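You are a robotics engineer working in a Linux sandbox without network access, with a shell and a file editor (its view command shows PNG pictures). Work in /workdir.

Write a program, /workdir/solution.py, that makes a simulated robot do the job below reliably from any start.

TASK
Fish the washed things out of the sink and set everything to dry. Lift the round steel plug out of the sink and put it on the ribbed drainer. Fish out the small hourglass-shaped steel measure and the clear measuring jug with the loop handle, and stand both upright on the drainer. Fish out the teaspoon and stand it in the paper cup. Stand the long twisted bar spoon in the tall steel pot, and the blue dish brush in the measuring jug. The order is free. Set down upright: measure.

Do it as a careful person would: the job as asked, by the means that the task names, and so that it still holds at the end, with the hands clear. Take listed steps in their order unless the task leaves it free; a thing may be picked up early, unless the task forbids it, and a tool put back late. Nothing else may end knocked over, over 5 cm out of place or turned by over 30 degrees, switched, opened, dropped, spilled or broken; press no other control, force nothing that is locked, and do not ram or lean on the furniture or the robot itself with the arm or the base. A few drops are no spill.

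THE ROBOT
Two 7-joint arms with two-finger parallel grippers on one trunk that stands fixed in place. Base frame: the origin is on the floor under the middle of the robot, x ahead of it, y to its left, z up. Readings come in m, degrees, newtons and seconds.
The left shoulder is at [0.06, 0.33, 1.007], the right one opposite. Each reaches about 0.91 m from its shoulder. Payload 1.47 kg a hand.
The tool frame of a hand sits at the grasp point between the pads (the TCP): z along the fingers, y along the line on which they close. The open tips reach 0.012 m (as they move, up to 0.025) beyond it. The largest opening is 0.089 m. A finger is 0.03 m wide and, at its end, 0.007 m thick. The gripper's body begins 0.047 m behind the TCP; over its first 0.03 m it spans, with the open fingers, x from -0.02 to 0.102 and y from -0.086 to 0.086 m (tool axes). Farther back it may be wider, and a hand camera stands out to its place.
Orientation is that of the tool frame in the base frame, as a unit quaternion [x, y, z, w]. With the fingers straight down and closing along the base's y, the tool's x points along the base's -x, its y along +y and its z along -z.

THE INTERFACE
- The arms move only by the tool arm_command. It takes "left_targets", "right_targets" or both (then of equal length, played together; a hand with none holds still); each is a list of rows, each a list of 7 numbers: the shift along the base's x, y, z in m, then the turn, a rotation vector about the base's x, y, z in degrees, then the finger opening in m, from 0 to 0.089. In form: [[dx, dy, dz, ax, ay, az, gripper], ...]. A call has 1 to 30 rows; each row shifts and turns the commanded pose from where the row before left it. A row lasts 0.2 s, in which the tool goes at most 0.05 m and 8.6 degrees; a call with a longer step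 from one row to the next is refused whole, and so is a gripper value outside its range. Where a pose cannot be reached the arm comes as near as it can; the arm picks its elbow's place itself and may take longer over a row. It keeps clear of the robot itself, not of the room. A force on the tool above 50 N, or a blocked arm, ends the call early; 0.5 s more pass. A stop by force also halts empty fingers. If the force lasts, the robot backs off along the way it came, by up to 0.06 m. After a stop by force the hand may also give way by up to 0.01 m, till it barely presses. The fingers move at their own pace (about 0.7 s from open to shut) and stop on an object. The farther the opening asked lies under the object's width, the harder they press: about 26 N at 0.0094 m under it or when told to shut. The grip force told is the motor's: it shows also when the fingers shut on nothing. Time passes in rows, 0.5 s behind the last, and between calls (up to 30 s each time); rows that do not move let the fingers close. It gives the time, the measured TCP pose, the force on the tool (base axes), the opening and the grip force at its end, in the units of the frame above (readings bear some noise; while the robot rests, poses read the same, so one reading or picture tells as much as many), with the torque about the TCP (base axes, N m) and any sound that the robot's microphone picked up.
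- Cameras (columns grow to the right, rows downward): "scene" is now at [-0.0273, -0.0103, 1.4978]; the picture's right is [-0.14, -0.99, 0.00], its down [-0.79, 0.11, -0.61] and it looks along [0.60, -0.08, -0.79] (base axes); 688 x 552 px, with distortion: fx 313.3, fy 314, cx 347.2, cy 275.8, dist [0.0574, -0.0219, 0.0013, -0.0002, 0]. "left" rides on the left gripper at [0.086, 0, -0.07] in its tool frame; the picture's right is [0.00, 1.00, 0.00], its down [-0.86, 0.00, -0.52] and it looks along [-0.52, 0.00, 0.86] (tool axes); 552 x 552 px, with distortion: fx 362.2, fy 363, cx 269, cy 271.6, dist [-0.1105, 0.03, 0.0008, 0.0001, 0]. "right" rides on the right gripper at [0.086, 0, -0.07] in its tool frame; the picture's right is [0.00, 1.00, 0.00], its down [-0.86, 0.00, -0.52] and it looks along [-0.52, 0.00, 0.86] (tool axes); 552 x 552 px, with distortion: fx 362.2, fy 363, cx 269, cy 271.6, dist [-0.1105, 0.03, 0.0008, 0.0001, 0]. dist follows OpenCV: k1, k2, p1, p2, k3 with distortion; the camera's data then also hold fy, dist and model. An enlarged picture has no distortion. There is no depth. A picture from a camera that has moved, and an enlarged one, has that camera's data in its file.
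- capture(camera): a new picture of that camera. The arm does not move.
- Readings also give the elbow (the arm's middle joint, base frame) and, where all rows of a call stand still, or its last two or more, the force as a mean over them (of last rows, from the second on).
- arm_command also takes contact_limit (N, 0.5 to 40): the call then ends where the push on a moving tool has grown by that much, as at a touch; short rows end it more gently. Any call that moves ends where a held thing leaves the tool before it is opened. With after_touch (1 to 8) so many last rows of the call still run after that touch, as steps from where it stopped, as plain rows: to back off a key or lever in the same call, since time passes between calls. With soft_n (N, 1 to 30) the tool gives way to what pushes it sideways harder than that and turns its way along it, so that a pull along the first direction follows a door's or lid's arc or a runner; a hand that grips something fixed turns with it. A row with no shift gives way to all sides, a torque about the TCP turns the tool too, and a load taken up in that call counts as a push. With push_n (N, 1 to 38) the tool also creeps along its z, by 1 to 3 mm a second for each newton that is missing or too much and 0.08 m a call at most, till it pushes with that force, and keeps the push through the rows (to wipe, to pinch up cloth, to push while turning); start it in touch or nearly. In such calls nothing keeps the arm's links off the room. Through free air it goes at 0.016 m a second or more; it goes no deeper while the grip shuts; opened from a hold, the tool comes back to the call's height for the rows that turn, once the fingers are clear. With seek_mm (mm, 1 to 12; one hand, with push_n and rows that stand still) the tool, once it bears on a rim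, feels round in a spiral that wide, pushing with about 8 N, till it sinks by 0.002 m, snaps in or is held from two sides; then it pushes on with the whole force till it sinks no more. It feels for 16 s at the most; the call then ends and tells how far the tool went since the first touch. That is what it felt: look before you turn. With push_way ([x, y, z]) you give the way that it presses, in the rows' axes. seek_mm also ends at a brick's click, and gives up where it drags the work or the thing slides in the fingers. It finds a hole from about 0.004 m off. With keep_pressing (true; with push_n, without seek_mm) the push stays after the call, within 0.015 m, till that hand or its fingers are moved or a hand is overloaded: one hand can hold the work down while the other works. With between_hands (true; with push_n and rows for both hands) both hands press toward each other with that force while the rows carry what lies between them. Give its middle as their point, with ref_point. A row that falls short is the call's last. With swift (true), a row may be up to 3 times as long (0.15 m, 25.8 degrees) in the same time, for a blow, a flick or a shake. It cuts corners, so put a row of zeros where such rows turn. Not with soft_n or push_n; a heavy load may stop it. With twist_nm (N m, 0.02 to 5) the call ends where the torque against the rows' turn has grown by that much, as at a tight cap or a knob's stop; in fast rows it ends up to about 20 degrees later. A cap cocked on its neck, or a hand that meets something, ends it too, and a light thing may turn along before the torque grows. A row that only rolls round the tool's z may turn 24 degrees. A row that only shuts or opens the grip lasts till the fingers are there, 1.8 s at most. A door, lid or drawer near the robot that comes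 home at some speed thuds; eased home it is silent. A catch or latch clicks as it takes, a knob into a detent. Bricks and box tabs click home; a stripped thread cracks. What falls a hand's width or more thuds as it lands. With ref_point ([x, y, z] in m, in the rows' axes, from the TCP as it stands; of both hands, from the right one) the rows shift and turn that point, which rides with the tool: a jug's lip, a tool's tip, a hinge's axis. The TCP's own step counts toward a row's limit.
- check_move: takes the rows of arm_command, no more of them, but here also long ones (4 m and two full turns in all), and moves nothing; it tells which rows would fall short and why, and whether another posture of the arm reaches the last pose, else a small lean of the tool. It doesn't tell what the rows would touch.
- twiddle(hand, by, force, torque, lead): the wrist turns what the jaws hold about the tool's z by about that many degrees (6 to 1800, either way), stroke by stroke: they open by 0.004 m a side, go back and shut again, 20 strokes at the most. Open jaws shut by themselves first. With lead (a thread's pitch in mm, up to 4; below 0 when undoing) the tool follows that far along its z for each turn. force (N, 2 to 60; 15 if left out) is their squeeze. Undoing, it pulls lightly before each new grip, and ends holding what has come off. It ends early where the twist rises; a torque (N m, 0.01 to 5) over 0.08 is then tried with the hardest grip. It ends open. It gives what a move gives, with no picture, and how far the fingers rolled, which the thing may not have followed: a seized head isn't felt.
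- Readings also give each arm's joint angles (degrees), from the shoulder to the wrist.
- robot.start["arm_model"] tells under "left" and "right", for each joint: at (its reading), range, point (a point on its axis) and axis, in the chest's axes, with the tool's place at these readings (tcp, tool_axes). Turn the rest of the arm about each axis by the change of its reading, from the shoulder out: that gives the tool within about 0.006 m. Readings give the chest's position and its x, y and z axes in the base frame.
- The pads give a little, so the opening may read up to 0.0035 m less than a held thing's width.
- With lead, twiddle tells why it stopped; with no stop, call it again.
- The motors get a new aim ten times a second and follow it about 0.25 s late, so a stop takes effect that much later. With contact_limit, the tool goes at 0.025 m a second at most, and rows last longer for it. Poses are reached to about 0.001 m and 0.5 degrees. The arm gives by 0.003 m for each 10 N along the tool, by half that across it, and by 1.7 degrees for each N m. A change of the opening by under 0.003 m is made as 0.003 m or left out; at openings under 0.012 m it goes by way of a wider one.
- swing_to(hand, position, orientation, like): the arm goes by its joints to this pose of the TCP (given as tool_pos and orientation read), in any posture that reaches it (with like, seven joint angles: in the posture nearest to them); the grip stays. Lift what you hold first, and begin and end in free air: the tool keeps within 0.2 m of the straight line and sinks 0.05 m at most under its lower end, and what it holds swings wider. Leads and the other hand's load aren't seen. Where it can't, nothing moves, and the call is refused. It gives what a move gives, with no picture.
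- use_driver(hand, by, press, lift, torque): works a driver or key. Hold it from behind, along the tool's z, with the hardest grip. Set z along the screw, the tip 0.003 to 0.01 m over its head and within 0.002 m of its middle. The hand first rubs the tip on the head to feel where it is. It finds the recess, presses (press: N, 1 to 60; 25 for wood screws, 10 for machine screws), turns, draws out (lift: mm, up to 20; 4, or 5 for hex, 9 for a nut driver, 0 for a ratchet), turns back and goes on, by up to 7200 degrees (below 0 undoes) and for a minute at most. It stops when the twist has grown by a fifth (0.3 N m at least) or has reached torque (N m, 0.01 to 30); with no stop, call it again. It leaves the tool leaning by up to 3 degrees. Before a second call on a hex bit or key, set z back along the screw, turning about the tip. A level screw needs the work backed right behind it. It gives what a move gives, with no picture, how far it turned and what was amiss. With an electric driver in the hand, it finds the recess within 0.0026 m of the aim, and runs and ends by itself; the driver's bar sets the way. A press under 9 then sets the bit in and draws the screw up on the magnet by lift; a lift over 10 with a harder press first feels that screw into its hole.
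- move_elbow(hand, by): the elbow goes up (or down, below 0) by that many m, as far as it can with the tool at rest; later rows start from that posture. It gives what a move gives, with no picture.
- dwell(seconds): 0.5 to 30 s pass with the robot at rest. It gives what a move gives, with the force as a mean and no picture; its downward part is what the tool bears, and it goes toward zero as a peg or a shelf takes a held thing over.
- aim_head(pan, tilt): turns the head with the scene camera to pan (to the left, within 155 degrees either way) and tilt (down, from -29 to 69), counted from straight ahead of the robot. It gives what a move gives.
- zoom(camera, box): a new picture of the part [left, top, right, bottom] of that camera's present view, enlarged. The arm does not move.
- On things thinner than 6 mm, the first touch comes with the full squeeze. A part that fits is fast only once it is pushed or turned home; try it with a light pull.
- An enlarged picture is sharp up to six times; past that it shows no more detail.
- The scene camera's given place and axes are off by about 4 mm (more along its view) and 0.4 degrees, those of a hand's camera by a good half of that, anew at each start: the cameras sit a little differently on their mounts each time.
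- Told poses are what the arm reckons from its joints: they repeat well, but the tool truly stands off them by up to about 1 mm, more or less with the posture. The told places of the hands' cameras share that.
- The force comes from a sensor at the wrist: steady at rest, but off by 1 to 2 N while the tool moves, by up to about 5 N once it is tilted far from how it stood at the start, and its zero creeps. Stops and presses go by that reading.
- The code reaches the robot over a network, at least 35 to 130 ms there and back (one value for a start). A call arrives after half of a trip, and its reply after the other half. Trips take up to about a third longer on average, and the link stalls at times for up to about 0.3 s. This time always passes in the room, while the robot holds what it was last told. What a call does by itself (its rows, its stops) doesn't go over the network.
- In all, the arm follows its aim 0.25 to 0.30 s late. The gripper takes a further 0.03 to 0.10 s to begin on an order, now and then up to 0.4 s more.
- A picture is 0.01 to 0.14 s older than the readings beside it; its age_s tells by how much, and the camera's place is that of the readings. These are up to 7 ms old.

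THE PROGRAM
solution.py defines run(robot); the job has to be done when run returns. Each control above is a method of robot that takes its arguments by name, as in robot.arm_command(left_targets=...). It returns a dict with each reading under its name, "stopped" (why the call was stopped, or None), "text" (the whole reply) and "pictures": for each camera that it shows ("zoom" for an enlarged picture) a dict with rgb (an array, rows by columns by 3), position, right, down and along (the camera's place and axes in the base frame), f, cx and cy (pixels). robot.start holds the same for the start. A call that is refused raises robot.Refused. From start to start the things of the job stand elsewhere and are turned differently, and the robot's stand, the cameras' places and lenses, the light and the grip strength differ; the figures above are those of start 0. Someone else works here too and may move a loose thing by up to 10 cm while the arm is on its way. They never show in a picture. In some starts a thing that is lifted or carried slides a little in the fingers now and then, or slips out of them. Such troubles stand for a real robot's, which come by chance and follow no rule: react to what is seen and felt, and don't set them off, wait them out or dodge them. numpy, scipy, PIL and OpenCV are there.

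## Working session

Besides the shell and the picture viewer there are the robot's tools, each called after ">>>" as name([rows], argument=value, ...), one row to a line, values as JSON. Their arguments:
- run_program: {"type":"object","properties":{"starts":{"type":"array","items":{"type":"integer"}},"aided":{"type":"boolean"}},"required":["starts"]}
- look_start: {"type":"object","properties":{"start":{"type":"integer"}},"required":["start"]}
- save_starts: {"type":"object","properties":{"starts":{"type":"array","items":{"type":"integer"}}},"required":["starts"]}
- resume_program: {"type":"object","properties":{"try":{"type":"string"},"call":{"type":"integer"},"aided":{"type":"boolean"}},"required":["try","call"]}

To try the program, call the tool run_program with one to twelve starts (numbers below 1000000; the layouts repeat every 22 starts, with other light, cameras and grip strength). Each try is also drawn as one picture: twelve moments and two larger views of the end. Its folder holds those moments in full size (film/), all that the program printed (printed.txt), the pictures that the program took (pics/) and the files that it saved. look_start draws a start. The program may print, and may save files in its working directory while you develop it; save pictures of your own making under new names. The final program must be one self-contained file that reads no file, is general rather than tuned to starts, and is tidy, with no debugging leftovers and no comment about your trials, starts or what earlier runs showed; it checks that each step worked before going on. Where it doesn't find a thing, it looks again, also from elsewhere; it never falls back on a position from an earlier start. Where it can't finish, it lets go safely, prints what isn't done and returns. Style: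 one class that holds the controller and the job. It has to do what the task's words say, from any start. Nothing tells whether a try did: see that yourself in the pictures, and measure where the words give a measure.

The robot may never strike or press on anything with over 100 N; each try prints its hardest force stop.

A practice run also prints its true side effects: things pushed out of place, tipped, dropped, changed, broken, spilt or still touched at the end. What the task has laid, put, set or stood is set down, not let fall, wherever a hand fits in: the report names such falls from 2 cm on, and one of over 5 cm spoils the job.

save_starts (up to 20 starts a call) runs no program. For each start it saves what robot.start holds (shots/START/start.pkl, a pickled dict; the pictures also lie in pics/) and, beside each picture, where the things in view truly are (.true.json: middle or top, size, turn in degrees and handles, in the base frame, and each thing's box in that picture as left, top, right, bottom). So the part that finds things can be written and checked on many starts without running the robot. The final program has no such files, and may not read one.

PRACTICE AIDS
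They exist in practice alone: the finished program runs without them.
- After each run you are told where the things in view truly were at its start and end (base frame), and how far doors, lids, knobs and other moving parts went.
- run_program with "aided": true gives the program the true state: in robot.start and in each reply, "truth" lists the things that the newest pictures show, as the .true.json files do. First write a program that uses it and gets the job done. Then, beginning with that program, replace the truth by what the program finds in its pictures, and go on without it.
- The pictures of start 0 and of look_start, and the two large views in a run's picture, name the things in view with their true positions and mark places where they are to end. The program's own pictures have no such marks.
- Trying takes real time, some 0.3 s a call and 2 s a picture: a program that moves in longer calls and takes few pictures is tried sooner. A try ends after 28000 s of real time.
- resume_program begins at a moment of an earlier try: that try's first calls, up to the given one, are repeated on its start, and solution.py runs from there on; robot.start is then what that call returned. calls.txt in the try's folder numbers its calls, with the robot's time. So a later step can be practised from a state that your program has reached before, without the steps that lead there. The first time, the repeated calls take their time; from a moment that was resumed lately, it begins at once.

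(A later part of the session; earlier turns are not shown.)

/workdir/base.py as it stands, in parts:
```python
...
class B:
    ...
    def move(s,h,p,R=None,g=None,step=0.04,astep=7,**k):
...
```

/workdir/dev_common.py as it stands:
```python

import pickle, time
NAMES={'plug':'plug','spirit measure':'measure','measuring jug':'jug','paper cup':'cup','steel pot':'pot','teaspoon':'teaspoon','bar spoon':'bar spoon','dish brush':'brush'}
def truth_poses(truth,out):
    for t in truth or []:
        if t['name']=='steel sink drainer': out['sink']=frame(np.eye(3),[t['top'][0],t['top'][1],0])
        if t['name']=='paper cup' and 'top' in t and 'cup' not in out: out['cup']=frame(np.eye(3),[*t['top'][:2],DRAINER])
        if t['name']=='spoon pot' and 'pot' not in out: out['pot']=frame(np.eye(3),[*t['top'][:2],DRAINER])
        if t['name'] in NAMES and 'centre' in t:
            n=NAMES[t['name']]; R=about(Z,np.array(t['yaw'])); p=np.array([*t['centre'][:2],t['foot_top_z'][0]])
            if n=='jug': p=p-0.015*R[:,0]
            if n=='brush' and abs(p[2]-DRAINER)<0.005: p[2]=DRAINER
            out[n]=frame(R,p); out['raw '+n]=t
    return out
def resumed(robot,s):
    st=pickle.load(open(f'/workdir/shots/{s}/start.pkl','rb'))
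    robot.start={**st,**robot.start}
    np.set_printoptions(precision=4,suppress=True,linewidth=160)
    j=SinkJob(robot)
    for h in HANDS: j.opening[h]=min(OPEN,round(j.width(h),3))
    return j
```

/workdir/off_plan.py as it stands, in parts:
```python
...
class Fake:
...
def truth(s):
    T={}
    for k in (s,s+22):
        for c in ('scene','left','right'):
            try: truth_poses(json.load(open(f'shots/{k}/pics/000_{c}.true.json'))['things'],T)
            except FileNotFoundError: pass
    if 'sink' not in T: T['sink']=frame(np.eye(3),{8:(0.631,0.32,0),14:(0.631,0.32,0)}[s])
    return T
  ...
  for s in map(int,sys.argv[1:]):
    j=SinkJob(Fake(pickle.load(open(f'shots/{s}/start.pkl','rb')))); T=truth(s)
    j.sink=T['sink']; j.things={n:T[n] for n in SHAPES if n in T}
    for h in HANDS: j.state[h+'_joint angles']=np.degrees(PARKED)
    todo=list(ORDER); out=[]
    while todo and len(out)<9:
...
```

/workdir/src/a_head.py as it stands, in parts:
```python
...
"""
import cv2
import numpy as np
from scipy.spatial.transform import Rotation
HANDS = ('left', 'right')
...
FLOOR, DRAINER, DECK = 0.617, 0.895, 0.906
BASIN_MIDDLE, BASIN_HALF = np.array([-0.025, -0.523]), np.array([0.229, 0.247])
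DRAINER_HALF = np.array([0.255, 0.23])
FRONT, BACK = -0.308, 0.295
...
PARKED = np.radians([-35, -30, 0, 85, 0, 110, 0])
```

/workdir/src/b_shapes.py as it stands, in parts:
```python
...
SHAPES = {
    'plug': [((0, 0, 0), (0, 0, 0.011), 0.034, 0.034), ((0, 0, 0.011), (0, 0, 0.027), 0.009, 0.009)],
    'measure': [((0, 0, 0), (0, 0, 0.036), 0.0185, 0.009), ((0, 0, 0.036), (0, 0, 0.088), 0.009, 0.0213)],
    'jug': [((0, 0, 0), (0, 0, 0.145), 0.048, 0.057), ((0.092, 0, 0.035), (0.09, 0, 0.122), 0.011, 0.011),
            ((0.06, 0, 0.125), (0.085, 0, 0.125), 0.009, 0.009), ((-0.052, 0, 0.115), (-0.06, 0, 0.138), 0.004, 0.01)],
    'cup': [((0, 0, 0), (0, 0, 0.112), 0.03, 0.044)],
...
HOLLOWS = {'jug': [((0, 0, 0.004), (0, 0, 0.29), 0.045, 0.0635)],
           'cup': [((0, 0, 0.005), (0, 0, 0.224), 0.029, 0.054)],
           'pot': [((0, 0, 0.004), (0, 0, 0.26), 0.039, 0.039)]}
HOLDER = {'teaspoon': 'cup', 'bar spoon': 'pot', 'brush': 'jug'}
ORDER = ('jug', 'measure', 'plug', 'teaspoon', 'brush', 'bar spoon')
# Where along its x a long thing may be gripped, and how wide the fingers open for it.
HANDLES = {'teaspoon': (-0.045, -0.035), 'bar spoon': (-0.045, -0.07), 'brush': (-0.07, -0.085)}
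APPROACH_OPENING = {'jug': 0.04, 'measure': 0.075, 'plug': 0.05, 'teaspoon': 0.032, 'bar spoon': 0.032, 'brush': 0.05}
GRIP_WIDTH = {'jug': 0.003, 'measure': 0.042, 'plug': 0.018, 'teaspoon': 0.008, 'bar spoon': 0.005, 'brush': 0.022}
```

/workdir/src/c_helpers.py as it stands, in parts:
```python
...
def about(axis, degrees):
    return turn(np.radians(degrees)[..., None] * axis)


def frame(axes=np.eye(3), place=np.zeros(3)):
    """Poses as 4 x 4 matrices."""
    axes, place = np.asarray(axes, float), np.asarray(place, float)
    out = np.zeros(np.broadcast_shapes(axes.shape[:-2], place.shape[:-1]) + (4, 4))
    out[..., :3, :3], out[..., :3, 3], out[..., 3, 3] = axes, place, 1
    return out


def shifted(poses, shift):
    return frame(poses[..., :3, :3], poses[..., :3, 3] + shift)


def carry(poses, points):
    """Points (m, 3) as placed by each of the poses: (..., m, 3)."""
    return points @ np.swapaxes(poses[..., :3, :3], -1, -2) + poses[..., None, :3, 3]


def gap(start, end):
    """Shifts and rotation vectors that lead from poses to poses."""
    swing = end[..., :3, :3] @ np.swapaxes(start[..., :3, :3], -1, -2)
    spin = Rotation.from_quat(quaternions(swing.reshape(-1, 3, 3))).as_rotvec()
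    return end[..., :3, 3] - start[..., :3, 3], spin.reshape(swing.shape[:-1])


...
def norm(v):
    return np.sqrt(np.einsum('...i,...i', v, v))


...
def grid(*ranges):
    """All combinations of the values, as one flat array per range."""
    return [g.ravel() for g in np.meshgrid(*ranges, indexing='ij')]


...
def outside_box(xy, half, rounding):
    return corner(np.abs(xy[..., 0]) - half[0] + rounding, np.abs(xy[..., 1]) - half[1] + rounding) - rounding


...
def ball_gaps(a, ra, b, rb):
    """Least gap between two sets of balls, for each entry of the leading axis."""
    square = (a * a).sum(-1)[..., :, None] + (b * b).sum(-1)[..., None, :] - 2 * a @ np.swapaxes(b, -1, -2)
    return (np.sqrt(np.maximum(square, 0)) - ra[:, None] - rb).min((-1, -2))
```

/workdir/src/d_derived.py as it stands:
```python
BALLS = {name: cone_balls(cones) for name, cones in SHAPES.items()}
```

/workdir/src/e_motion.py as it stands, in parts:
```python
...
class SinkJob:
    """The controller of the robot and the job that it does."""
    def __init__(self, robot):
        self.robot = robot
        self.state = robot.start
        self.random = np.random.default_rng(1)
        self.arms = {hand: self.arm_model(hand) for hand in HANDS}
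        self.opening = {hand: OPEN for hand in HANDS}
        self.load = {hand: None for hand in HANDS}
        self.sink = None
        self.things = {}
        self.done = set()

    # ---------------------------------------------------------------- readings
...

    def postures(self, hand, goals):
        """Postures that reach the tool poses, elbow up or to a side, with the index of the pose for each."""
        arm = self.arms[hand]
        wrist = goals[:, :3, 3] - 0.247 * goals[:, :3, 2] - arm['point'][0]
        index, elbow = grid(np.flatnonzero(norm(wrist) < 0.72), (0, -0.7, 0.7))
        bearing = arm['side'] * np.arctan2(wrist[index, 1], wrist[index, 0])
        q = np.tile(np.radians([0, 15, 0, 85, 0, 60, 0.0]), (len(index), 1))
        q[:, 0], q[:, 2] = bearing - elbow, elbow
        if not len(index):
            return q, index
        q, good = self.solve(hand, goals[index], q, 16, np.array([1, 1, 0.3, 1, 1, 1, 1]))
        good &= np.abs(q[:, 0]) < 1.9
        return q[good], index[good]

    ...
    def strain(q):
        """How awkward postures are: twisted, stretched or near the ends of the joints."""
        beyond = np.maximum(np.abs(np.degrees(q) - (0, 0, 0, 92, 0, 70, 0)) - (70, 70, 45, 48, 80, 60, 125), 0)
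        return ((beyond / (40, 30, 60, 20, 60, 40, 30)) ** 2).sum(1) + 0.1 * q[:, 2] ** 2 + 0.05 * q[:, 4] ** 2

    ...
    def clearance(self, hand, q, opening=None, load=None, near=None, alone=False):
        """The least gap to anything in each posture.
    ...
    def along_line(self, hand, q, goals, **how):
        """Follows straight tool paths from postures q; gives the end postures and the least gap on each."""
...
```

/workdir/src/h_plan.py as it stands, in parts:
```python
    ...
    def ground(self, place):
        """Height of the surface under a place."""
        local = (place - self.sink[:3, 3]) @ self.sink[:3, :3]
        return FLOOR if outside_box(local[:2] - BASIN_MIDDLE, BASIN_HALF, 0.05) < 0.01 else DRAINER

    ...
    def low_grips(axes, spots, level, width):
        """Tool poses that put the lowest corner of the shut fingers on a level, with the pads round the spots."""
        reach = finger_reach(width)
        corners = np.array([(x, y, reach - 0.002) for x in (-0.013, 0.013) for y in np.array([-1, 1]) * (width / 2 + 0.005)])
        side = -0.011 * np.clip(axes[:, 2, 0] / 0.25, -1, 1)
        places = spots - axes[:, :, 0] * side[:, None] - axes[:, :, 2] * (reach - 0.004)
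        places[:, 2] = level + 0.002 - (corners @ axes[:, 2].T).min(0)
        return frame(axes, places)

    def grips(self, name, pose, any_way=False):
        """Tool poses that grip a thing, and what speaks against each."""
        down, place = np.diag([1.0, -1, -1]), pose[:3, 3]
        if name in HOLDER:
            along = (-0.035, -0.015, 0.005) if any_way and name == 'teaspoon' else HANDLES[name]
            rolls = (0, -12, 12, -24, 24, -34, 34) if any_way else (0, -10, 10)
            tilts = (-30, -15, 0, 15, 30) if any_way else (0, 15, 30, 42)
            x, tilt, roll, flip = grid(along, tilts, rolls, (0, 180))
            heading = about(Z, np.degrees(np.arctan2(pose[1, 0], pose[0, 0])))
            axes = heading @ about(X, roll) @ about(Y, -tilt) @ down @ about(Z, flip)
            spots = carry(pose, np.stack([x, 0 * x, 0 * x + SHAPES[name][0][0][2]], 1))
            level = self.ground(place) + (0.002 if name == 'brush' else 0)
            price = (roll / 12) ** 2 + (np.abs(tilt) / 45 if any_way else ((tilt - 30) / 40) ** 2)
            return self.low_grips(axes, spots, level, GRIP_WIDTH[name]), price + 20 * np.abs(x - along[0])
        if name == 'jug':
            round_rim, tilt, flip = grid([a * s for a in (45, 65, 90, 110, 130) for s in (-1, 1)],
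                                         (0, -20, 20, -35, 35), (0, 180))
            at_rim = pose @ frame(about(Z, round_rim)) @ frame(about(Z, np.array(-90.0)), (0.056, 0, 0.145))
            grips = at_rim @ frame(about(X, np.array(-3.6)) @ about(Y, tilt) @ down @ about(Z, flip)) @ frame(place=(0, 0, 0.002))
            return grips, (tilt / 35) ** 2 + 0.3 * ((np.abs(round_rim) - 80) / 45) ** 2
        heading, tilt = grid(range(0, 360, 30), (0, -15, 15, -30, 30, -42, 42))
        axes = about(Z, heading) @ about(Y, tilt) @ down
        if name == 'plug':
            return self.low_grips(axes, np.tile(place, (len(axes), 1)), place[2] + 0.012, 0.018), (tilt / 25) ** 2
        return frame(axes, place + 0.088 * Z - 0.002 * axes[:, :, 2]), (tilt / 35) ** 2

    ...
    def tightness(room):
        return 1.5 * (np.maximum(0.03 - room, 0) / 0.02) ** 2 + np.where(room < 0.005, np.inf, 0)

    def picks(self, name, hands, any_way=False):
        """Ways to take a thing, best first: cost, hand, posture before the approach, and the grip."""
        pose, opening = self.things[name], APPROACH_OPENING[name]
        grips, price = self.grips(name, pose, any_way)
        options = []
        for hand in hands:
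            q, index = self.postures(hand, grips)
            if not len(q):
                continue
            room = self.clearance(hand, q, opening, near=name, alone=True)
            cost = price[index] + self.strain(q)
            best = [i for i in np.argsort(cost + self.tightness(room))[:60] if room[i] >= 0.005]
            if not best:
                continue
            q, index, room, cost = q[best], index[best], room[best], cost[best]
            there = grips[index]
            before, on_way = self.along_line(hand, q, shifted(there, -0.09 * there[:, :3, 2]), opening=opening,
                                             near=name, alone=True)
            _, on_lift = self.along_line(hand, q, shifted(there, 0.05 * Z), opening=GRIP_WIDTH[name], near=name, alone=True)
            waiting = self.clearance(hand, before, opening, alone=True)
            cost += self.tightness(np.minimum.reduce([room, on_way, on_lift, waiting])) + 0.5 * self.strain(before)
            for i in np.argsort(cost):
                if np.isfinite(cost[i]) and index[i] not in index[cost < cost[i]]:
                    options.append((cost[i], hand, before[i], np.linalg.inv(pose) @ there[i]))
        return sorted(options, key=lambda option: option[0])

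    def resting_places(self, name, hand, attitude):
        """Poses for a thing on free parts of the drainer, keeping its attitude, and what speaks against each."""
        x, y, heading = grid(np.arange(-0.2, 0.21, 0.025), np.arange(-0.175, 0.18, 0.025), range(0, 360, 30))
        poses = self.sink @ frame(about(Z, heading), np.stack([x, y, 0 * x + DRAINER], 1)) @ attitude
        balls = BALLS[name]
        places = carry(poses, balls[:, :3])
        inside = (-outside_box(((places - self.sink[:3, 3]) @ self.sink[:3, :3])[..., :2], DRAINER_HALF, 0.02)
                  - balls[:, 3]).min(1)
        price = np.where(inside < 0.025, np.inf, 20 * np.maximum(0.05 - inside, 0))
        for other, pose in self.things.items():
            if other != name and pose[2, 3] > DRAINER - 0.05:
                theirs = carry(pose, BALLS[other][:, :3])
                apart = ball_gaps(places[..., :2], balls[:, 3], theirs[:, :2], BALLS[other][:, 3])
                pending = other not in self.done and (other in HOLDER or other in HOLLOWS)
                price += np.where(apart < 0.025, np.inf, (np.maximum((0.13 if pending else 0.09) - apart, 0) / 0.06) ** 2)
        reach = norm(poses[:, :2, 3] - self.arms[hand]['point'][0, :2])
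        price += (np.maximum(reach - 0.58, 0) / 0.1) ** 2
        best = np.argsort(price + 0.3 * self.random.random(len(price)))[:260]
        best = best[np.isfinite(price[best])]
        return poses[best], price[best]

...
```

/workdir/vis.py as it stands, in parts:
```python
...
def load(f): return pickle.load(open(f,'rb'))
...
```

>>> resume_program(try="runs/008_start2", call=84, aided=true)

```text
start 2: the program ran to its end; ended at 229 s after 77 calls; force stops 0; side effects: none; picture: runs/009_start2/film.png
truly, at the start (base frame, m): plug middle [0.538, -0.195, 0.63], turned -94.0 degrees; steel sink drainer top [0.531, 0.32, 0.895], turned -90.0 degrees; spirit measure middle [0.579, -0.107, 0.661], turned -137.0 degrees; bar spoon middle [0.31, 0.25, 0.899], turned 90.0 degrees; teaspoon middle [0.376, -0.106, 0.624], turned 106.0 degrees; paper cup top [0.544, 0.274, 0.9], turned 89.0 degrees; measuring jug middle [0.444, -0.357, 0.689], turned -49.0 degrees; dish brush middle [0.67, 0.478, 0.915], turned 129.0 degrees; jug top [0.434, -0.346, 0.621], turned -49.0 degrees; steel pot middle [0.513, 0.124, 0.96], turned 59.0 degrees; paper cup middle [0.544, 0.274, 0.951], turned 89.0 degrees; steel sink hot tap head middle [0.796, -0.113, 1.073], turned to 0.0 degrees (shut 0.0, open 85.0)
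truly, at the end (base frame, m): plug middle [0.707, 0.271, 0.908], turned -30.0 degrees; steel sink drainer top [0.531, 0.32, 0.895], turned -90.0 degrees; spirit measure middle [0.682, 0.17, 0.939], turned -180.0 degrees; bar spoon middle [0.31, 0.25, 0.899], turned 90.0 degrees; teaspoon middle [0.376, -0.107, 0.624], turned 107.0 degrees; paper cup top [0.544, 0.274, 0.9], turned 89.0 degrees; measuring jug middle [0.441, 0.453, 0.967], turned 152.0 degrees; dish brush middle [0.67, 0.478, 0.915], turned 129.0 degrees; jug top [0.454, 0.446, 0.899], turned 152.0 degrees; steel pot middle [0.513, 0.124, 0.96], turned 59.0 degrees
truly, parts that move: steel sink hot tap head turns from 0 (shut) to 85 (open) degrees: 0 at the start, 0 to 0 on the way, 0 at the end; steel sink cold tap head turns from 0 (shut) to 85 (open) degrees: 0 at the start, 0 to 0 on the way, 0 at the end
085 [0.3, 0.2, -0.2]
   true ([0.377, -0.106, 0.644], 106.0, 4, [0.636, 0.653], [[0.382, -0.125, 0.644]], [0.14, 0.029, 0.014])
   true ([0.376, -0.106, 0.624], 106.0, 5, [0.616, 0.632], [[0.381, -0.125, 0.624]], [0.14, 0.029, 0.014])
x -0.025 tilt 30 ease 0.001 touch True [-0.0002 -0.0003  0.0003] [0.3, -0.2, 0.5] free 0.0
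   eased [-0.0003 -0.0003  0.0014] [0.1, 0.2, 0.0]
   shut 0.0076 23.5 [0.2, 0.1, 0.0] [-0.0003 -0.0003  0.0013]
   lifted 0.0076 [0.0, 0.2, -0.1]
   true ([0.376, -0.106, 0.644], 106.0, 4, [0.636, 0.652], [[0.381, -0.125, 0.644]], [0.14, 0.029, 0.014])
   true ([0.376, -0.106, 0.624], 106.0, 5, [0.616, 0.632], [[0.381, -0.124, 0.624]], [0.14, 0.029, 0.014])
x -0.015 tilt 30 ease 0.001 touch True [ 0.0002 -0.0006  0.0003] [0.0, 0.2, 0.2] free -0.1
   eased [ 0.0001 -0.0006  0.0013] [0.0, 0.1, 0.2]
   shut 0.0071 22.2 [0.0, 0.4, -0.1] [-0.     -0.0006  0.0012]
   lifted 0.0071 [0.1, 0.1, -0.2]
   true ([0.376, -0.106, 0.644], 106.0, 5, [0.636, 0.652], [[0.381, -0.124, 0.644]], [0.14, 0.029, 0.014])
   true ([0.376, -0.106, 0.624], 106.0, 5, [0.616, 0.632], [[0.381, -0.125, 0.624]], [0.14, 0.029, 0.014])
x -0.035 tilt 15 ease 0.0005 touch True [-0.0002  0.0005  0.0001] [0.0, 0.1, 0.5] free 0.1
   eased [-0.0002  0.0005  0.0001] [-0.3, 0.5, 0.0]
   shut 0.0085 22.3 [0.0, 0.2, 0.0] [-0.0001  0.0004  0.0005]
   lifted 0.0085 [0.1, 0.0, -0.2]
   true ([0.376, -0.106, 0.644], 106.0, 5, [0.636, 0.652], [[0.381, -0.124, 0.644]], [0.14, 0.029, 0.014])
   true ([0.376, -0.106, 0.624], 106.0, 5, [0.616, 0.632], [[0.382, -0.125, 0.624]], [0.14, 0.029, 0.014])
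x -0.035 tilt 0 ease 0.0005 touch True [ 0.0002 -0.0001 -0.0006] [-0.7, -0.1, 0.3] free 0.2
   eased [ 0.0003 -0.0002  0.0003] [-0.1, 0.3, -0.2]
   shut 0.0087 22.7 [0.1, 0.0, 0.2] [ 0.0004 -0.0002  0.0003]
   lifted 0.0085 [-0.1, 0.2, -0.1]
   true ([0.375, -0.106, 0.644], 107.0, 7, [0.635, 0.652], [[0.381, -0.125, 0.643]], [0.14, 0.029, 0.014])
   true ([0.375, -0.107, 0.624], 107.0, 0, [0.617, 0.631], [[0.381, -0.125, 0.624]], [0.14, 0.029, 0.014])
x -0.035 tilt 42 ease 0.0005 touch True [ 0.0003 -0.0003  0.0005] [0.2, 0.1, 0.3] free 0.0
   eased [ 0.0001 -0.0002  0.0005] [0.1, 0.3, 0.3]
   shut 0.0085 23.0 [0.9, 0.2, 1.0] [ 0.0004 -0.0004  0.0008]
   lifted 0.0085 [0.2, 0.5, -0.2]
   true ([0.374, -0.107, 0.645], 107.0, 1, [0.637, 0.652], [[0.38, -0.126, 0.644]], [0.14, 0.029, 0.014])
   true ([0.376, -0.107, 0.624], 107.0, 0, [0.617, 0.631], [[0.381, -0.125, 0.624]], [0.14, 0.029, 0.014])
```

```bash
cd /workdir; head -16 runs/009_start2/printed.txt
```

```text
['stopped', 'text', 'time_s', 'left_tool_pos', 'left_orientation', 'left_ft_force', 'left_moment', 'left_grip_width', 'left_grasp_force', 'left_joint angles', 'left_elbow', 'right_tool_pos', 'right_orientation', 'right_ft_force', 'right_moment', 'right_grip_width', 'right_grasp_force', 'right_joint angles', 'right_elbow', 'chest position', 'chest axes', 'head pan, tilt', 'pictures', 'arm_model', "right joints allow a turn about the tool's z of", 'truth']
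   true ([0.376, -0.106, 0.624], 106.0, 0, [0.617, 0.631], [[0.382, -0.124, 0.624]], [0.14, 0.029, 0.014])
x -0.045 tilt 30 ease 0.0 touch True [-0.0007 -0.0002  0.0002] [0.1, 0.4, 0.6] free 0.2
   eased [-0.0007 -0.0002  0.0002] [0.1, 0.4, 0.6]
   shut 0.0087 23.0 [0.7, -0.1, 2.4] [-0.0002 -0.0005  0.0009]
   lifted 0.0087 [0.2, 0.3, 0.0]
   true ([0.376, -0.105, 0.643], 105.0, 3, [0.635, 0.651], [[0.382, -0.124, 0.643]], [0.14, 0.029, 0.014])
   true ([0.376, -0.106, 0.624], 105.0, 5, [0.616, 0.632], [[0.382, -0.125, 0.624]], [0.14, 0.029, 0.014])
x -0.035 tilt 30 ease 0.001 touch True [0.0006 0.0004 0.0002] [0.0, 0.2, 0.4] free 0.5
   eased [0.0008 0.0004 0.0014] [0.3, 0.5, 0.1]
   shut 0.0085 23.1 [0.2, 0.3, 0.1] [0.0008 0.0004 0.0014]
   lifted 0.0085 [0.3, 0.2, -0.2]
   true ([0.377, -0.106, 0.644], 106.0, 4, [0.636, 0.653], [[0.382, -0.125, 0.644]], [0.14, 0.029, 0.014])
   true ([0.376, -0.106, 0.624], 106.0, 5, [0.616, 0.632], [[0.381, -0.125, 0.624]], [0.14, 0.029, 0.014])
x -0.025 tilt 30 ease 0.001 touch True [-0.0002 -0.0003  0.0003] [0.3, -0.2, 0.5] free 0.0
   eased [-0.0003 -0.0003  0.0014] [0.1, 0.2, 0.0]
```

```bash
cd /workdir
python - <<'EOF'
import re
s=open('src/h_plan.py').read()
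i=s.index("    def resting_places")
new='''    def free_spots(self, name, attitude, level):
        """Poses for a thing on free parts of the drainer or the basin's floor, and what speaks against each."""
        middle, half = (BASIN_MIDDLE, BASIN_HALF) if level == FLOOR else (np.zeros(2), DRAINER_HALF)
        x, y, heading = grid(np.arange(-0.2, 0.21, 0.025), np.arange(-0.175, 0.18, 0.025), range(0, 360, 30))
        poses = frame(about(Z, heading), np.stack([x + middle[0], y + middle[1], 0 * x + level], 1)) @ attitude
        balls = BALLS[name]
        places = carry(poses, balls[:, :3])[..., :2]
        inside = (-outside_box(places - middle, half, 0.03) - balls[:, 3]).min(1)
        inside = np.minimum(inside, (norm(places - DRAIN) - balls[:, 3]).min(1) - 0.025)
        price = np.where(inside < 0.025, np.inf, 20 * np.maximum(0.05 - inside, 0))
        for other, pose in self.things.items():
            if other != name and self.ground(pose[:3, 3]) == level:
                theirs = carry(np.linalg.inv(self.sink) @ pose, BALLS[other][:, :3])
                apart = ball_gaps(places, balls[:, 3], theirs[:, :2], BALLS[other][:, 3])
                pending = other not in self.done or (other in HOLLOWS and CONTENT[other] not in self.done)
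                price += np.where(apart < 0.025, np.inf, (np.maximum((0.13 if pending else 0.09) - apart, 0) / 0.06) ** 2)
        return self.sink @ poses[np.isfinite(price)], price[np.isfinite(price)]

    def leaning_places(self, name):
        """Poses for a long thing in its holder, foot to one side and shaft near the rim on the other."""
        holder = HOLDER[name]
        (_, _, bottom), _, narrow, _ = HOLLOWS[holder][0]
        (_, _, top), wide = SHAPES[holder][0][1], SHAPES[holder][0][3] - 0.003
        balls = BALLS[name]
        bearing, spin, play, short = grid(range(0, 360, 30), range(0, 360, 45), (0.007, 0.013, 0.019),
                                          (0, 0.008) if name == 'teaspoon' else (0,))
        lean = np.full(len(spin), 20.0)
        for _ in range(4):
            axes = about(Y, 90 + lean) @ about(X, spin)
            places = balls[:, :3] @ axes.transpose(0, 2, 1)
            rise = bottom + short - (places[..., 2] - balls[:, 3]).min(1)
            height = places[..., 2] + rise[:, None]
            foot, at_rim = height < 0.05, np.exp(-((height - top) / 0.02) ** 2)
            middle = (places[..., 1] * foot).sum(1) / foot.sum(1)
            radius = narrow + (wide - narrow) * height / top - play[:, None] - balls[:, 3]
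            chord = np.sqrt(np.maximum(radius ** 2 - (places[..., 1] - middle[:, None]) ** 2, 0))
            shift = np.where(foot, -chord - places[..., 0], -1).max(1)
            spare = ((chord - places[..., 0] - shift[:, None]) * at_rim).sum(1) / at_rim.sum(1)
            lean = lean + np.degrees(spare / top) * 0.8
        poses = frame(about(Z, bearing), self.things[holder][:3, 3]) @ frame(axes, np.stack([shift, -middle, rise], 1))
        return poses, 50 * (play - 0.007) + 50 * short

    def destinations(self, name):
        """Where a thing may end: poses, their price, the shift to over each, and what it may touch there."""
        if name not in HOLDER:
            poses, price = self.free_spots(name, frame(), DRAINER)
            return poses, price, np.tile(0.06 * Z, (len(poses), 1)), True
        (poses, price), holder = self.leaning_places(name), HOLDER[name]
        foot = carry(poses, BALLS[name][np.argmax(BALLS[name][:, 0]), None, :3])[:, 0]
        rise = (self.things[holder][:3, 3] - foot) * (0.7, 0.7, 0) + (SHAPES[holder][0][1][2] + 0.03) * Z
        return poses, price, rise, holder

    def stopovers(self, name):
        """Like destinations, for laying a thing down where a better grip can take it on; the price includes that."""
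        pose = self.things[name]
        attitude = frame(pose[:3, :3], (0, 0, pose[2, 3] - self.ground(pose[:3, 3])))
        poses, price = (np.concatenate(parts) for parts in
                        zip(*(self.free_spots(name, attitude, level) for level in (DRAINER, FLOOR))))
        best = np.argsort(price + 2 * self.random.random(len(price)))[:500]
        poses, price = poses[best], price[best]
        grips, flaws = self.grips(name, pose)
        destinations, onward = self.destinations(name), np.full(len(poses), np.inf)
        for hand in HANDS:
            for i in np.argsort(flaws)[:8]:
                grip = np.linalg.inv(pose) @ grips[i]
                for cost, *_ in self.puts(name, hand, grip, destinations)[:1]:
                    q, index = self.postures(hand, poses @ grip)
                    if len(q):
                        room = self.clearance(hand, q, APPROACH_OPENING[name], (name, np.linalg.inv(grip)), True, True)
                        np.minimum.at(onward, index, cost + flaws[i] + 1.5 * self.strain(q) + self.tightness(room))
        return poses, price + onward, np.tile(0.06 * Z, (len(poses), 1)), True

    def puts(self, name, hand, grip, places):
        """Ways to put a gripped thing on one of the places, best first.

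        Each gives its cost, the posture over the place, and the thing's pose there and at the place.
        """
        (poses, price, rise, near), load, width = places, (name, np.linalg.inv(grip)), GRIP_WIDTH[name]
        tools = poses @ grip
        stretch = np.maximum(np.abs(norm(self.wrists(hand, tools)) - 0.48) - 0.14, 0)
        likely = np.argsort(price + (stretch / 0.05) ** 2 + 0.5 * self.random.random(len(price)))[:300]
        q, index = self.postures(hand, tools[likely])
        if not len(q):
            return []
        index = likely[index]
        room = self.clearance(hand, q, width + 0.012, load, near, alone=True)
        cost = price[index] + self.strain(q)
        best = [i for i in np.argsort(cost + self.tightness(room))[:40] if room[i] >= 0.005 and np.isfinite(cost[i])]
        if not best:
            return []
        q, index, room, cost = q[best], index[best], room[best], cost[best]
        there = tools[index]
        above, on_way = self.along_line(hand, q, shifted(there, rise[index]), opening=width, load=load, near=near, alone=True)
        _, leaving = self.along_line(hand, q, self.way_out(name, there), opening=width + 0.016, near=name, alone=True)
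        waiting = self.clearance(hand, above, width, load, alone=True)
        cost += self.tightness(np.minimum.reduce([room, on_way, leaving, waiting + 0.005])) + 0.5 * self.strain(above)
        return [(cost[i], above[i], shifted(poses[index[i]], rise[index[i]]), poses[index[i]])
                for i in np.argsort(cost) if np.isfinite(cost[i])]

    @staticmethod
    def way_out(name, tools):
        return shifted(tools, -0.07 * tools[..., :3, 2] + (0.015 if name in HOLDER else 0) * Z)

    def plan(self, name, final):
        """The cheapest way to move a thing to a destination, or else to a stopover."""
        places = self.destinations(name) if final else self.stopovers(name)
        best, extra = Move(np.inf, name, final, None, None, None), 0 if final else 3
        for hand in HANDS:
            tried = []
            for cost, before, grip in self.picks(name, hand, not final):
                if cost + extra >= best.cost or len(tried) == 6:
                    break
                if all(norm(gap(grip, other)[1]) > 0.2 for other in tried):
                    tried.append(grip)
                    for onward, *_ in self.puts(name, hand, grip, places)[:1]:
                        if cost + extra + onward < best.cost:
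                            best = Move(cost + extra + onward, name, final, hand, before, grip)
        return best

    def next_move(self, names):
        """The first easy move among the things, or else the cheapest of all."""
        moves = []
        for final in (True, False):
            for name in names:
                if final or (moves[names.index(name)].cost > 7 and self.laid_aside[name] < 2):
                    moves.append(self.plan(name, final))
                    if moves[-1].cost < (4 if final else 9):
                        return moves[-1]
        return min(moves, key=lambda move: move.cost)
'''
s=s[:i]+new
a=s.index("    def picks("); b=s.index("    def free_spots")
s=s[:a]+'''    def picks(self, name, hand, any_way=False):
        """Ways for a hand to take a thing, best first: cost, posture before the approach, and the grip."""
        pose, opening = self.things[name], APPROACH_OPENING[name]
        grips, price = self.grips(name, pose, any_way)
        q, index = self.postures(hand, grips)
        if not len(q):
            return []
        room = self.clearance(hand, q, opening, near=name, alone=True)
        cost = price[index] + self.strain(q)
        best = [i for i in np.argsort(cost + self.tightness(room))[:80] if room[i] >= 0.005]
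        if not best:
            return []
        q, index, room, cost = q[best], index[best], room[best], cost[best]
        there = grips[index]
        before, on_way = self.along_line(hand, q, shifted(there, -0.09 * there[:, :3, 2]), opening=opening,
                                         near=name, alone=True)
        _, on_lift = self.along_line(hand, q, shifted(there, 0.05 * Z), opening=GRIP_WIDTH[name], near=name, alone=True)
        waiting = self.clearance(hand, before, opening, alone=True)
        cost += self.tightness(np.minimum.reduce([room, on_way, on_lift, waiting])) + 0.5 * self.strain(before)
        return [(cost[i], before[i], np.linalg.inv(pose) @ there[i]) for i in np.argsort(cost) if np.isfinite(cost[i])]

'''+s[b:]
s=s.replace("(0, 15, 30, 42)\n","(0, 15, 30, 42, 52)\n").replace("(-0.035, -0.015, 0.005) if any_way","(-0.03, -0.012, 0.005) if any_way")
s=s.replace("((tilt - 30) / 40) ** 2)","((tilt - 35) / 40) ** 2)")
open('src/h_plan.py','w').write(s)
s=open('src/e_motion.py').read()
s=s.replace('''        arm = self.arms[hand]
        wrist = goals[:, :3, 3] - 0.247 * goals[:, :3, 2] - arm['point'][0]
''','''        arm, wrist = self.arms[hand], self.wrists(hand, goals)
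''').replace('''    def postures(self''','''    def wrists(self, hand, tools):
        """About where the wrist stands from the shoulder at these tool poses."""
        return tools[:, :3, 3] - 0.247 * tools[:, :3, 2] - self.arms[hand]['point'][0]

    def postures(self''').replace("        self.done = set()\n","        self.done = {'cup', 'pot'}\n        self.laid_aside = Counter()\n")
open('src/e_motion.py','w').write(s)
s=open('src/a_head.py').read()
s=s.replace("import cv2\n","from collections import Counter, namedtuple\n\nimport cv2\n").replace("DRAINER_HALF = np","DRAIN = np.array([0.005, -0.523])\nDRAINER_HALF = np")
open('src/a_head.py','w').write(s)
s=open('src/b_shapes.py').read()
s=s.replace("ORDER = ","CONTENT = {holder: name for name, holder in HOLDER.items()}\nORDER = ").replace("(-0.045, -0.035), 'bar","(-0.038, -0.03), 'bar")
s+="\nMove = namedtuple('Move', 'cost name final hand before grip')\n"
open('src/b_shapes.py','w').write(s)
s=open('off_plan.py').read()
s=s[:s.index("    todo=list(ORDER)")]+'''    out=[]
    for k in range(10):
        names=[n for n in ORDER if n not in j.done and (n not in HOLDER or HOLDER[n] in j.done)]
        if not names: break
        t=time.time(); m=j.next_move(names); n=m.name
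        if not np.isfinite(m.cost): out.append(f'FAIL {names}'); break
        ps=j.puts(n,m.hand,m.grip,j.destinations(n) if m.final else j.stopovers(n))
        if not ps: out.append(f'{n} NOPUT'); continue
        p=ps[0]; W=j.things[n]@m.grip; tilt=np.degrees(np.arccos(-W[2,2])); tilt2=np.degrees(np.arccos(-(p[3]@m.grip)[2,2]))
        out.append(f"{n[:4]}:{m.hand[0]}{'' if m.final else '*B' if p[3][2,3]<0.8 else '*D'} {m.cost:.1f}/{p[0]:.1f} t{tilt:.0f}>{tilt2:.0f} {time.time()-t:.0f}s")
        j.things[n]=p[3]
        if m.final: j.done.add(n)
        else: j.laid_aside[n]+=1
    print(s,' | '.join(out),flush=True)
'''
open('off_plan.py','w').write(s)
EOF
export OMP_NUM_THREADS=1; (timeout 550 python off_plan.py 0 1 2 3 4 5 6 7 8 9 10 > /tmp/o1.txt 2>&1 &); timeout 550 python off_plan.py 11 12 13 14 15 16 17 18 19 20 21 > /tmp/o2.txt 2>&1; sleep 5; cat /tmp/o1.txt /tmp/o2.txt
```

```text
0 jug:r 2.0/2.0 t4>4 2s | meas:r 1.5/1.3 t15>15 1s | bar :l 1.3/0.0 t31>37 1s | teas:r*B 6.1/2.8 t15>15 19s | teas:r*B 5.4/2.5 t0>0 19s | brus:l*D 3.9/0.6 t15>15 19s | brus:l 0.2/0.1 t30>36 3s | teas:r 5.0/2.5 t30>36 2s | plug:r 6.1/6.1 t0>0 1s
1 jug:l 3.0/3.0 t4>4 2s | meas:l 1.1/0.4 t30>30 2s | brus:r 1.3/0.1 t52>60 1s | plug:l 3.0/0.1 t30>30 1s | bar :l 0.0/0.0 t30>37 1s | teas:r*B 10.9/2.3 t24>24 11s | teas:r 2.2/2.2 t30>38 1s
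/workdir/off_plan.py:28: RuntimeWarning: invalid value encountered in arccos
  p=ps[0]; W=j.things[n]@m.grip; tilt=np.degrees(np.arccos(-W[2,2])); tilt2=np.degrees(np.arccos(-(p[3]@m.grip)[2,2]))
2 jug:l 1.5/1.1 t20>20 4s | meas:l 0.3/0.2 t0>0 4s | plug:l 1.8/1.6 t0>nan 3s | teas:r 2.9/2.2 t30>38 2s | brus:l 0.9/0.1 t0>66 1s | bar :r 0.1/0.0 t30>46 1s
3 meas:r 0.9/0.7 t15>15 2s | plug:l 1.9/0.5 t15>15 1s | bar :l 0.4/0.0 t30>46 1s | jug:r*B 4.4/1.3 t4>4 7s | jug:l 1.3/1.2 t4>4 2s | brus:l 1.0/0.7 t15>91 1s | teas:r*B 8.4/3.2 t19>19 7s | teas:r*B 5.3/3.2 tnan>nan 8s | FAIL ['teaspoon']
4 jug:r 2.8/2.8 t4>4 1s | plug:l 3.7/0.3 t30>30 2s | brus:l 1.1/0.1 t0>66 3s | bar :l 1.3/0.0 t18>52 2s | meas:r 2.3/0.5 t30>30 1s | teas:r*B 5.7/2.4 t15>15 9s | teas:l 2.4/2.2 t30>38 2s
5 meas:r 0.8/0.6 t15>15 2s | bar :r 0.2/0.0 t42>52 2s | plug:r 1.0/1.0 t0>nan 2s | jug:r*B 5.6/2.5 t4>4 8s | jug:l 2.2/2.2 t4>4 2s | brus:l 0.3/0.1 t30>36 1s | teas:r*B 6.0/2.3 t0>0 13s | teas:r 2.2/2.2 t30>38 1s
6 jug:l 2.8/2.8 t4>4 2s | meas:l 1.4/0.3 t30>30 1s | plug:l 3.2/3.2 t0>nan 2s | brus:l 0.2/0.1 t30>36 2s | bar :r 0.9/0.0 t42>52 1s | teas:l*B 5.3/2.3 t0>0 12s | teas:l 2.2/2.1 t42>26 2s
7 plug:l 0.4/0.3 t0>0 3s | teas:r 2.2/2.2 t30>38 4s | bar :r 1.0/0.0 t42>35 2s | jug:r*B 4.3/1.3 t4>4 11s | jug:l 1.3/1.2 t4>4 2s | brus:l 0.2/0.1 t30>36 1s | FAIL ['measure']
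8 jug:l 1.4/0.2 t35>35 2s | meas:l 0.8/0.6 t15>15 3s | brus:l 0.6/0.5 t30>82 2s | plug:r 2.2/2.2 t0>nan 1s | bar :r 0.5/0.1 t30>63 1s | teas:l*D 6.4/2.6 t30>30 9s | teas:l 2.4/2.1 t30>38 2s
9 meas:r 3.1/0.2 t30>30 2s | plug:r 0.9/0.9 t0>0 3s | teas:r 3.7/2.7 t31>43 3s | bar :r 0.1/0.0 t30>37 2s | jug:r 1.5/1.5 t4>4 2s | brus:r 1.0/0.7 t15>91 1s
11 meas:l 1.0/0.6 t15>15 2s | bar :r 2.4/0.0 t52>44 2s | jug:r*B 6.6/3.6 t4>4 10s | jug:l 2.0/1.9 t4>4 2s | brus:l 0.2/0.1 t30>36 2s | teas:r*B 6.6/2.9 t12>12 12s | plug:l 4.2/0.1 t30>30 3s | teas:r 4.4/2.9 t30>36 2s
12 meas:l 0.5/0.0 t15>15 3s | plug:l 0.9/0.3 t15>15 2s | teas:r 2.2/2.2 t30>38 3s | bar :r 0.2/0.1 t30>63 2s | jug:r 1.4/1.3 t4>4 2s | brus:l 0.7/0.4 t15>51 1s
/workdir/off_plan.py:28: RuntimeWarning: invalid value encountered in arccos
  p=ps[0]; W=j.things[n]@m.grip; tilt=np.degrees(np.arccos(-W[2,2])); tilt2=np.degrees(np.arccos(-(p[3]@m.grip)[2,2]))
13 meas:l 0.0/0.0 t0>nan 3s | plug:r 1.6/1.3 t15>15 3s | bar :l 0.0/0.0 t30>37 1s | jug:r 0.4/0.3 t4>4 2s | brus:r 1.4/0.4 t18>51 1s | teas:r*B 7.9/2.4 t32>32 14s | teas:r 3.4/2.5 t30>36 1s
14 jug:l 0.9/0.3 t20>20 2s | meas:l 1.7/0.5 t30>30 3s | brus:l 1.1/0.8 t15>84 2s | plug:l 3.3/0.0 t30>30 1s | bar :r 0.1/0.0 t30>46 1s | teas:r*B 7.8/2.7 t12>12 10s | teas:r 2.5/2.5 t30>42 2s
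15 jug:r 2.7/2.3 t20>20 1s | meas:r 3.7/3.5 t15>15 2s | brus:l 0.5/0.4 t30>41 2s | bar :l 0.6/0.0 t42>35 2s | plug:r 3.9/3.9 t0>0 1s | teas:r*B 5.6/2.3 t15>15 13s | teas:r 2.2/2.2 t30>38 1s
16 meas:r 1.2/1.0 t15>15 3s | bar :l 0.7/0.0 t30>37 2s | jug:r*B 7.5/4.4 t4>4 9s | jug:l 2.5/2.5 t4>4 2s | brus:l 0.4/0.3 t30>41 2s | teas:r*D 6.1/2.3 t30>30 12s | teas:l 2.2/2.2 t30>38 1s | FAIL ['plug']
17 meas:r 2.2/0.4 t30>30 3s | plug:r 2.7/2.7 t0>0 3s | bar :l 0.4/0.0 t30>37 1s | jug:r*B 4.6/1.6 t4>4 9s | jug:l 1.6/1.5 t4>4 2s | brus:l 0.9/0.1 t0>66 1s | teas:r*B 12.5/2.4 t28>28 14s | teas:r 2.2/2.2 t30>38 1s
18 meas:l 0.3/0.1 t15>15 4s | plug:r 2.6/2.6 t0>0 2s | bar :l 1.6/0.0 t30>37 2s | jug:r 2.5/2.5 t4>4 2s | brus:l 0.7/0.4 t15>51 2s | teas:l*D 16.0/2.4 t34>34 11s | teas:l 2.2/2.1 t30>38 1s
19 jug:r 1.1/1.1 t4>4 2s | meas:l 0.9/0.6 t15>15 2s | brus:l 1.6/0.1 t10>66 2s | plug:l 3.1/0.2 t30>30 1s | bar :l 1.4/0.0 t18>52 1s | teas:r*B 5.9/2.4 t15>15 10s | teas:l 3.1/2.5 t30>36 2s
20 jug:r 2.2/1.8 t20>20 2s | meas:l 2.9/0.1 t30>30 1s | plug:r 2.7/2.7 t0>0 2s | brus:l 1.2/0.3 t0>112 1s | bar :l 0.3/0.0 t15>52 1s | teas:r*B 6.0/2.7 t15>15 12s | teas:r*B 5.6/2.6 t0>0 12s | FAIL ['teaspoon']
21 jug:r 2.9/2.9 t4>4 2s | meas:l 0.4/0.3 t15>15 4s | teas:r 3.8/3.0 t30>49 2s | brus:l 0.9/0.1 t0>66 1s | bar :r 1.3/0.1 t18>52 1s | plug:r 2.1/2.1 t0>0 1s
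```

```bash
cd /workdir; python - <<'EOF'
s=open('src/h_plan.py').read()
s=s.replace("np.clip(axes[:, 2, 0] / 0.25, -1, 1)","np.clip(axes[:, 2, 0] / 0.06, -1, 1)")
s=s.replace("tilts = (-30, -15, 0, 15, 30) if any_way else (0, 15, 30, 42, 52)","tilts = (-30, -15, -4, 15, 30) if any_way else (-18, -4, 15, 30, 42, 52)")
s=s.replace("((tilt - 35) / 40) ** 2)","((tilt - 25) / 55) ** 2)")
s=s.replace("if moves[-1].cost < (4 if final else 9):","if moves[-1].cost < (5 if final else 9):")
open('src/h_plan.py','w').write(s)
s=open('off_plan.py').read()
s=s.replace("np.arccos(-W[2,2])","np.arccos(np.clip(-W[2,2],-1,1))").replace("np.arccos(-(p[3]@m.grip)[2,2])","np.arccos(np.clip(-(p[3]@m.grip)[2,2],-1,1))")
open('off_plan.py','w').write(s)
EOF
cat > t4.py <<'EOF'
from off_plan import *
s=int(sys.argv[1]); n=sys.argv[2]
j=SinkJob(Fake(pickle.load(open(f'shots/{s}/start.pkl','rb')))); T=truth(s)
j.sink=T['sink']; j.things={k:T[k] for k in SHAPES if k in T and (k in (n,'cup','pot') or len(sys.argv)>3)}
for h in HANDS: j.state[h+'_joint angles']=np.degrees(PARKED)
print(T['sink'][:3,3],'local',T[n][:3,3]-T['sink'][:3,3],T[n][:3,0])
D=j.destinations(n)
for h in HANDS:
    g,p=j.grips(n,T[n]); q,i=j.postures(h,g)
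    print(h,'ik',len(q),'of',len(g), 'room',len(q) and np.sort(j.clearance(h,q,APPROACH_OPENING[n],near=n,alone=True))[::-1][:5])
    for c,b,g in j.picks(n,h)[:8]:
        ps=j.puts(n,h,g,D); print('  ',round(c,2),g[:3,2],g[:3,3],ps and round(ps[0][0],2))
EOF
export OMP_NUM_THREADS=1; python t4.py 7 measure; python t4.py 3 teaspoon;  python t4.py 20 teaspoon; python t4.py 16 plug
```

```text
[0.531 0.32  0.   ] local [-0.15  -0.297  0.617] [0.292 0.956 0.   ]
left ik 229 of 84 room [ 0.004  0.004  0.003  0.003 -0.007]
right ik 228 of 84 room [ 0.003 -0.01  -0.01  -0.01  -0.011]
[0.681 0.37  0.   ] local [-0.008 -0.323  0.617] [0.961 0.276 0.   ]
left ik 198 of 72 room [0.01  0.008 0.007 0.005 0.004]
right ik 165 of 72 room [0.013 0.013 0.013 0.013 0.011]
   2.37 [ 0.259  0.168 -0.951] [-0.033 -0.004  0.029] []
   2.47 [ 0.259  0.168 -0.951] [-0.033 -0.004  0.029] []
   2.59 [ 0.5    0.15  -0.853] [-0.031 -0.004  0.03 ] []
   2.64 [ 0.259  0.168 -0.951] [-0.033 -0.004  0.029] []
   2.74 [-0.07   0.173 -0.982] [-0.047 -0.004  0.027] []
   2.86 [-0.07   0.173 -0.982] [-0.047 -0.004  0.027] []
   2.89 [-0.07   0.173 -0.982] [-0.047 -0.004  0.027] []
   2.9 [ 0.259  0.168 -0.951] [-0.025 -0.004  0.029] []
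[0.581 0.22  0.   ] local [-0.119 -0.424  0.617] [0.629 0.777 0.   ]
left ik 96 of 72 room [ 0.003  0.001 -0.001 -0.003 -0.003]
right ik 197 of 72 room [0.031 0.031 0.031 0.031 0.031]
   0.62 [-0.309  0.    -0.951] [-0.042  0.     0.028] []
   0.7 [-0.309  0.    -0.951] [-0.042  0.     0.028] []
   0.73 [-0.309  0.    -0.951] [-0.042  0.     0.028] []
   0.74 [-0.309  0.    -0.951] [-0.042  0.     0.028] []
   0.78 [-0.309  0.    -0.951] [-0.034 -0.     0.028] []
   0.85 [-0.309  0.    -0.951] [-0.034 -0.     0.028] []
   0.89 [-0.309  0.    -0.951] [-0.034 -0.     0.028] []
   0.98 [-0.07   0.173 -0.982] [-0.047 -0.004  0.027] 3.16
[0.631 0.22  0.   ] local [-0.012 -0.503  0.617] [-0.259 -0.966  0.   ]
left ik 12 of 84 room [-0.057 -0.06  -0.061 -0.064 -0.068]
right ik 220 of 84 room [0.045 0.045 0.045 0.045 0.045]
   0.0 [ 0.  0. -1.] [0.    0.    0.037] 2.3
   0.0 [ 0.  0. -1.] [0.    0.    0.037] 2.3
   0.0 [ 0.  0. -1.] [0.    0.    0.037] 2.3
   0.0 [ 0.  0. -1.] [0.    0.    0.037] 2.3
   0.0 [ 0.  0. -1.] [0.    0.    0.037] 2.3
   0.0 [ 0.  0. -1.] [0.    0.    0.037] 2.3
   0.0 [ 0.  0. -1.] [0.    0.    0.037] 2.3
   0.0 [ 0.  0. -1.] [0.    0.    0.037] 2.3
```

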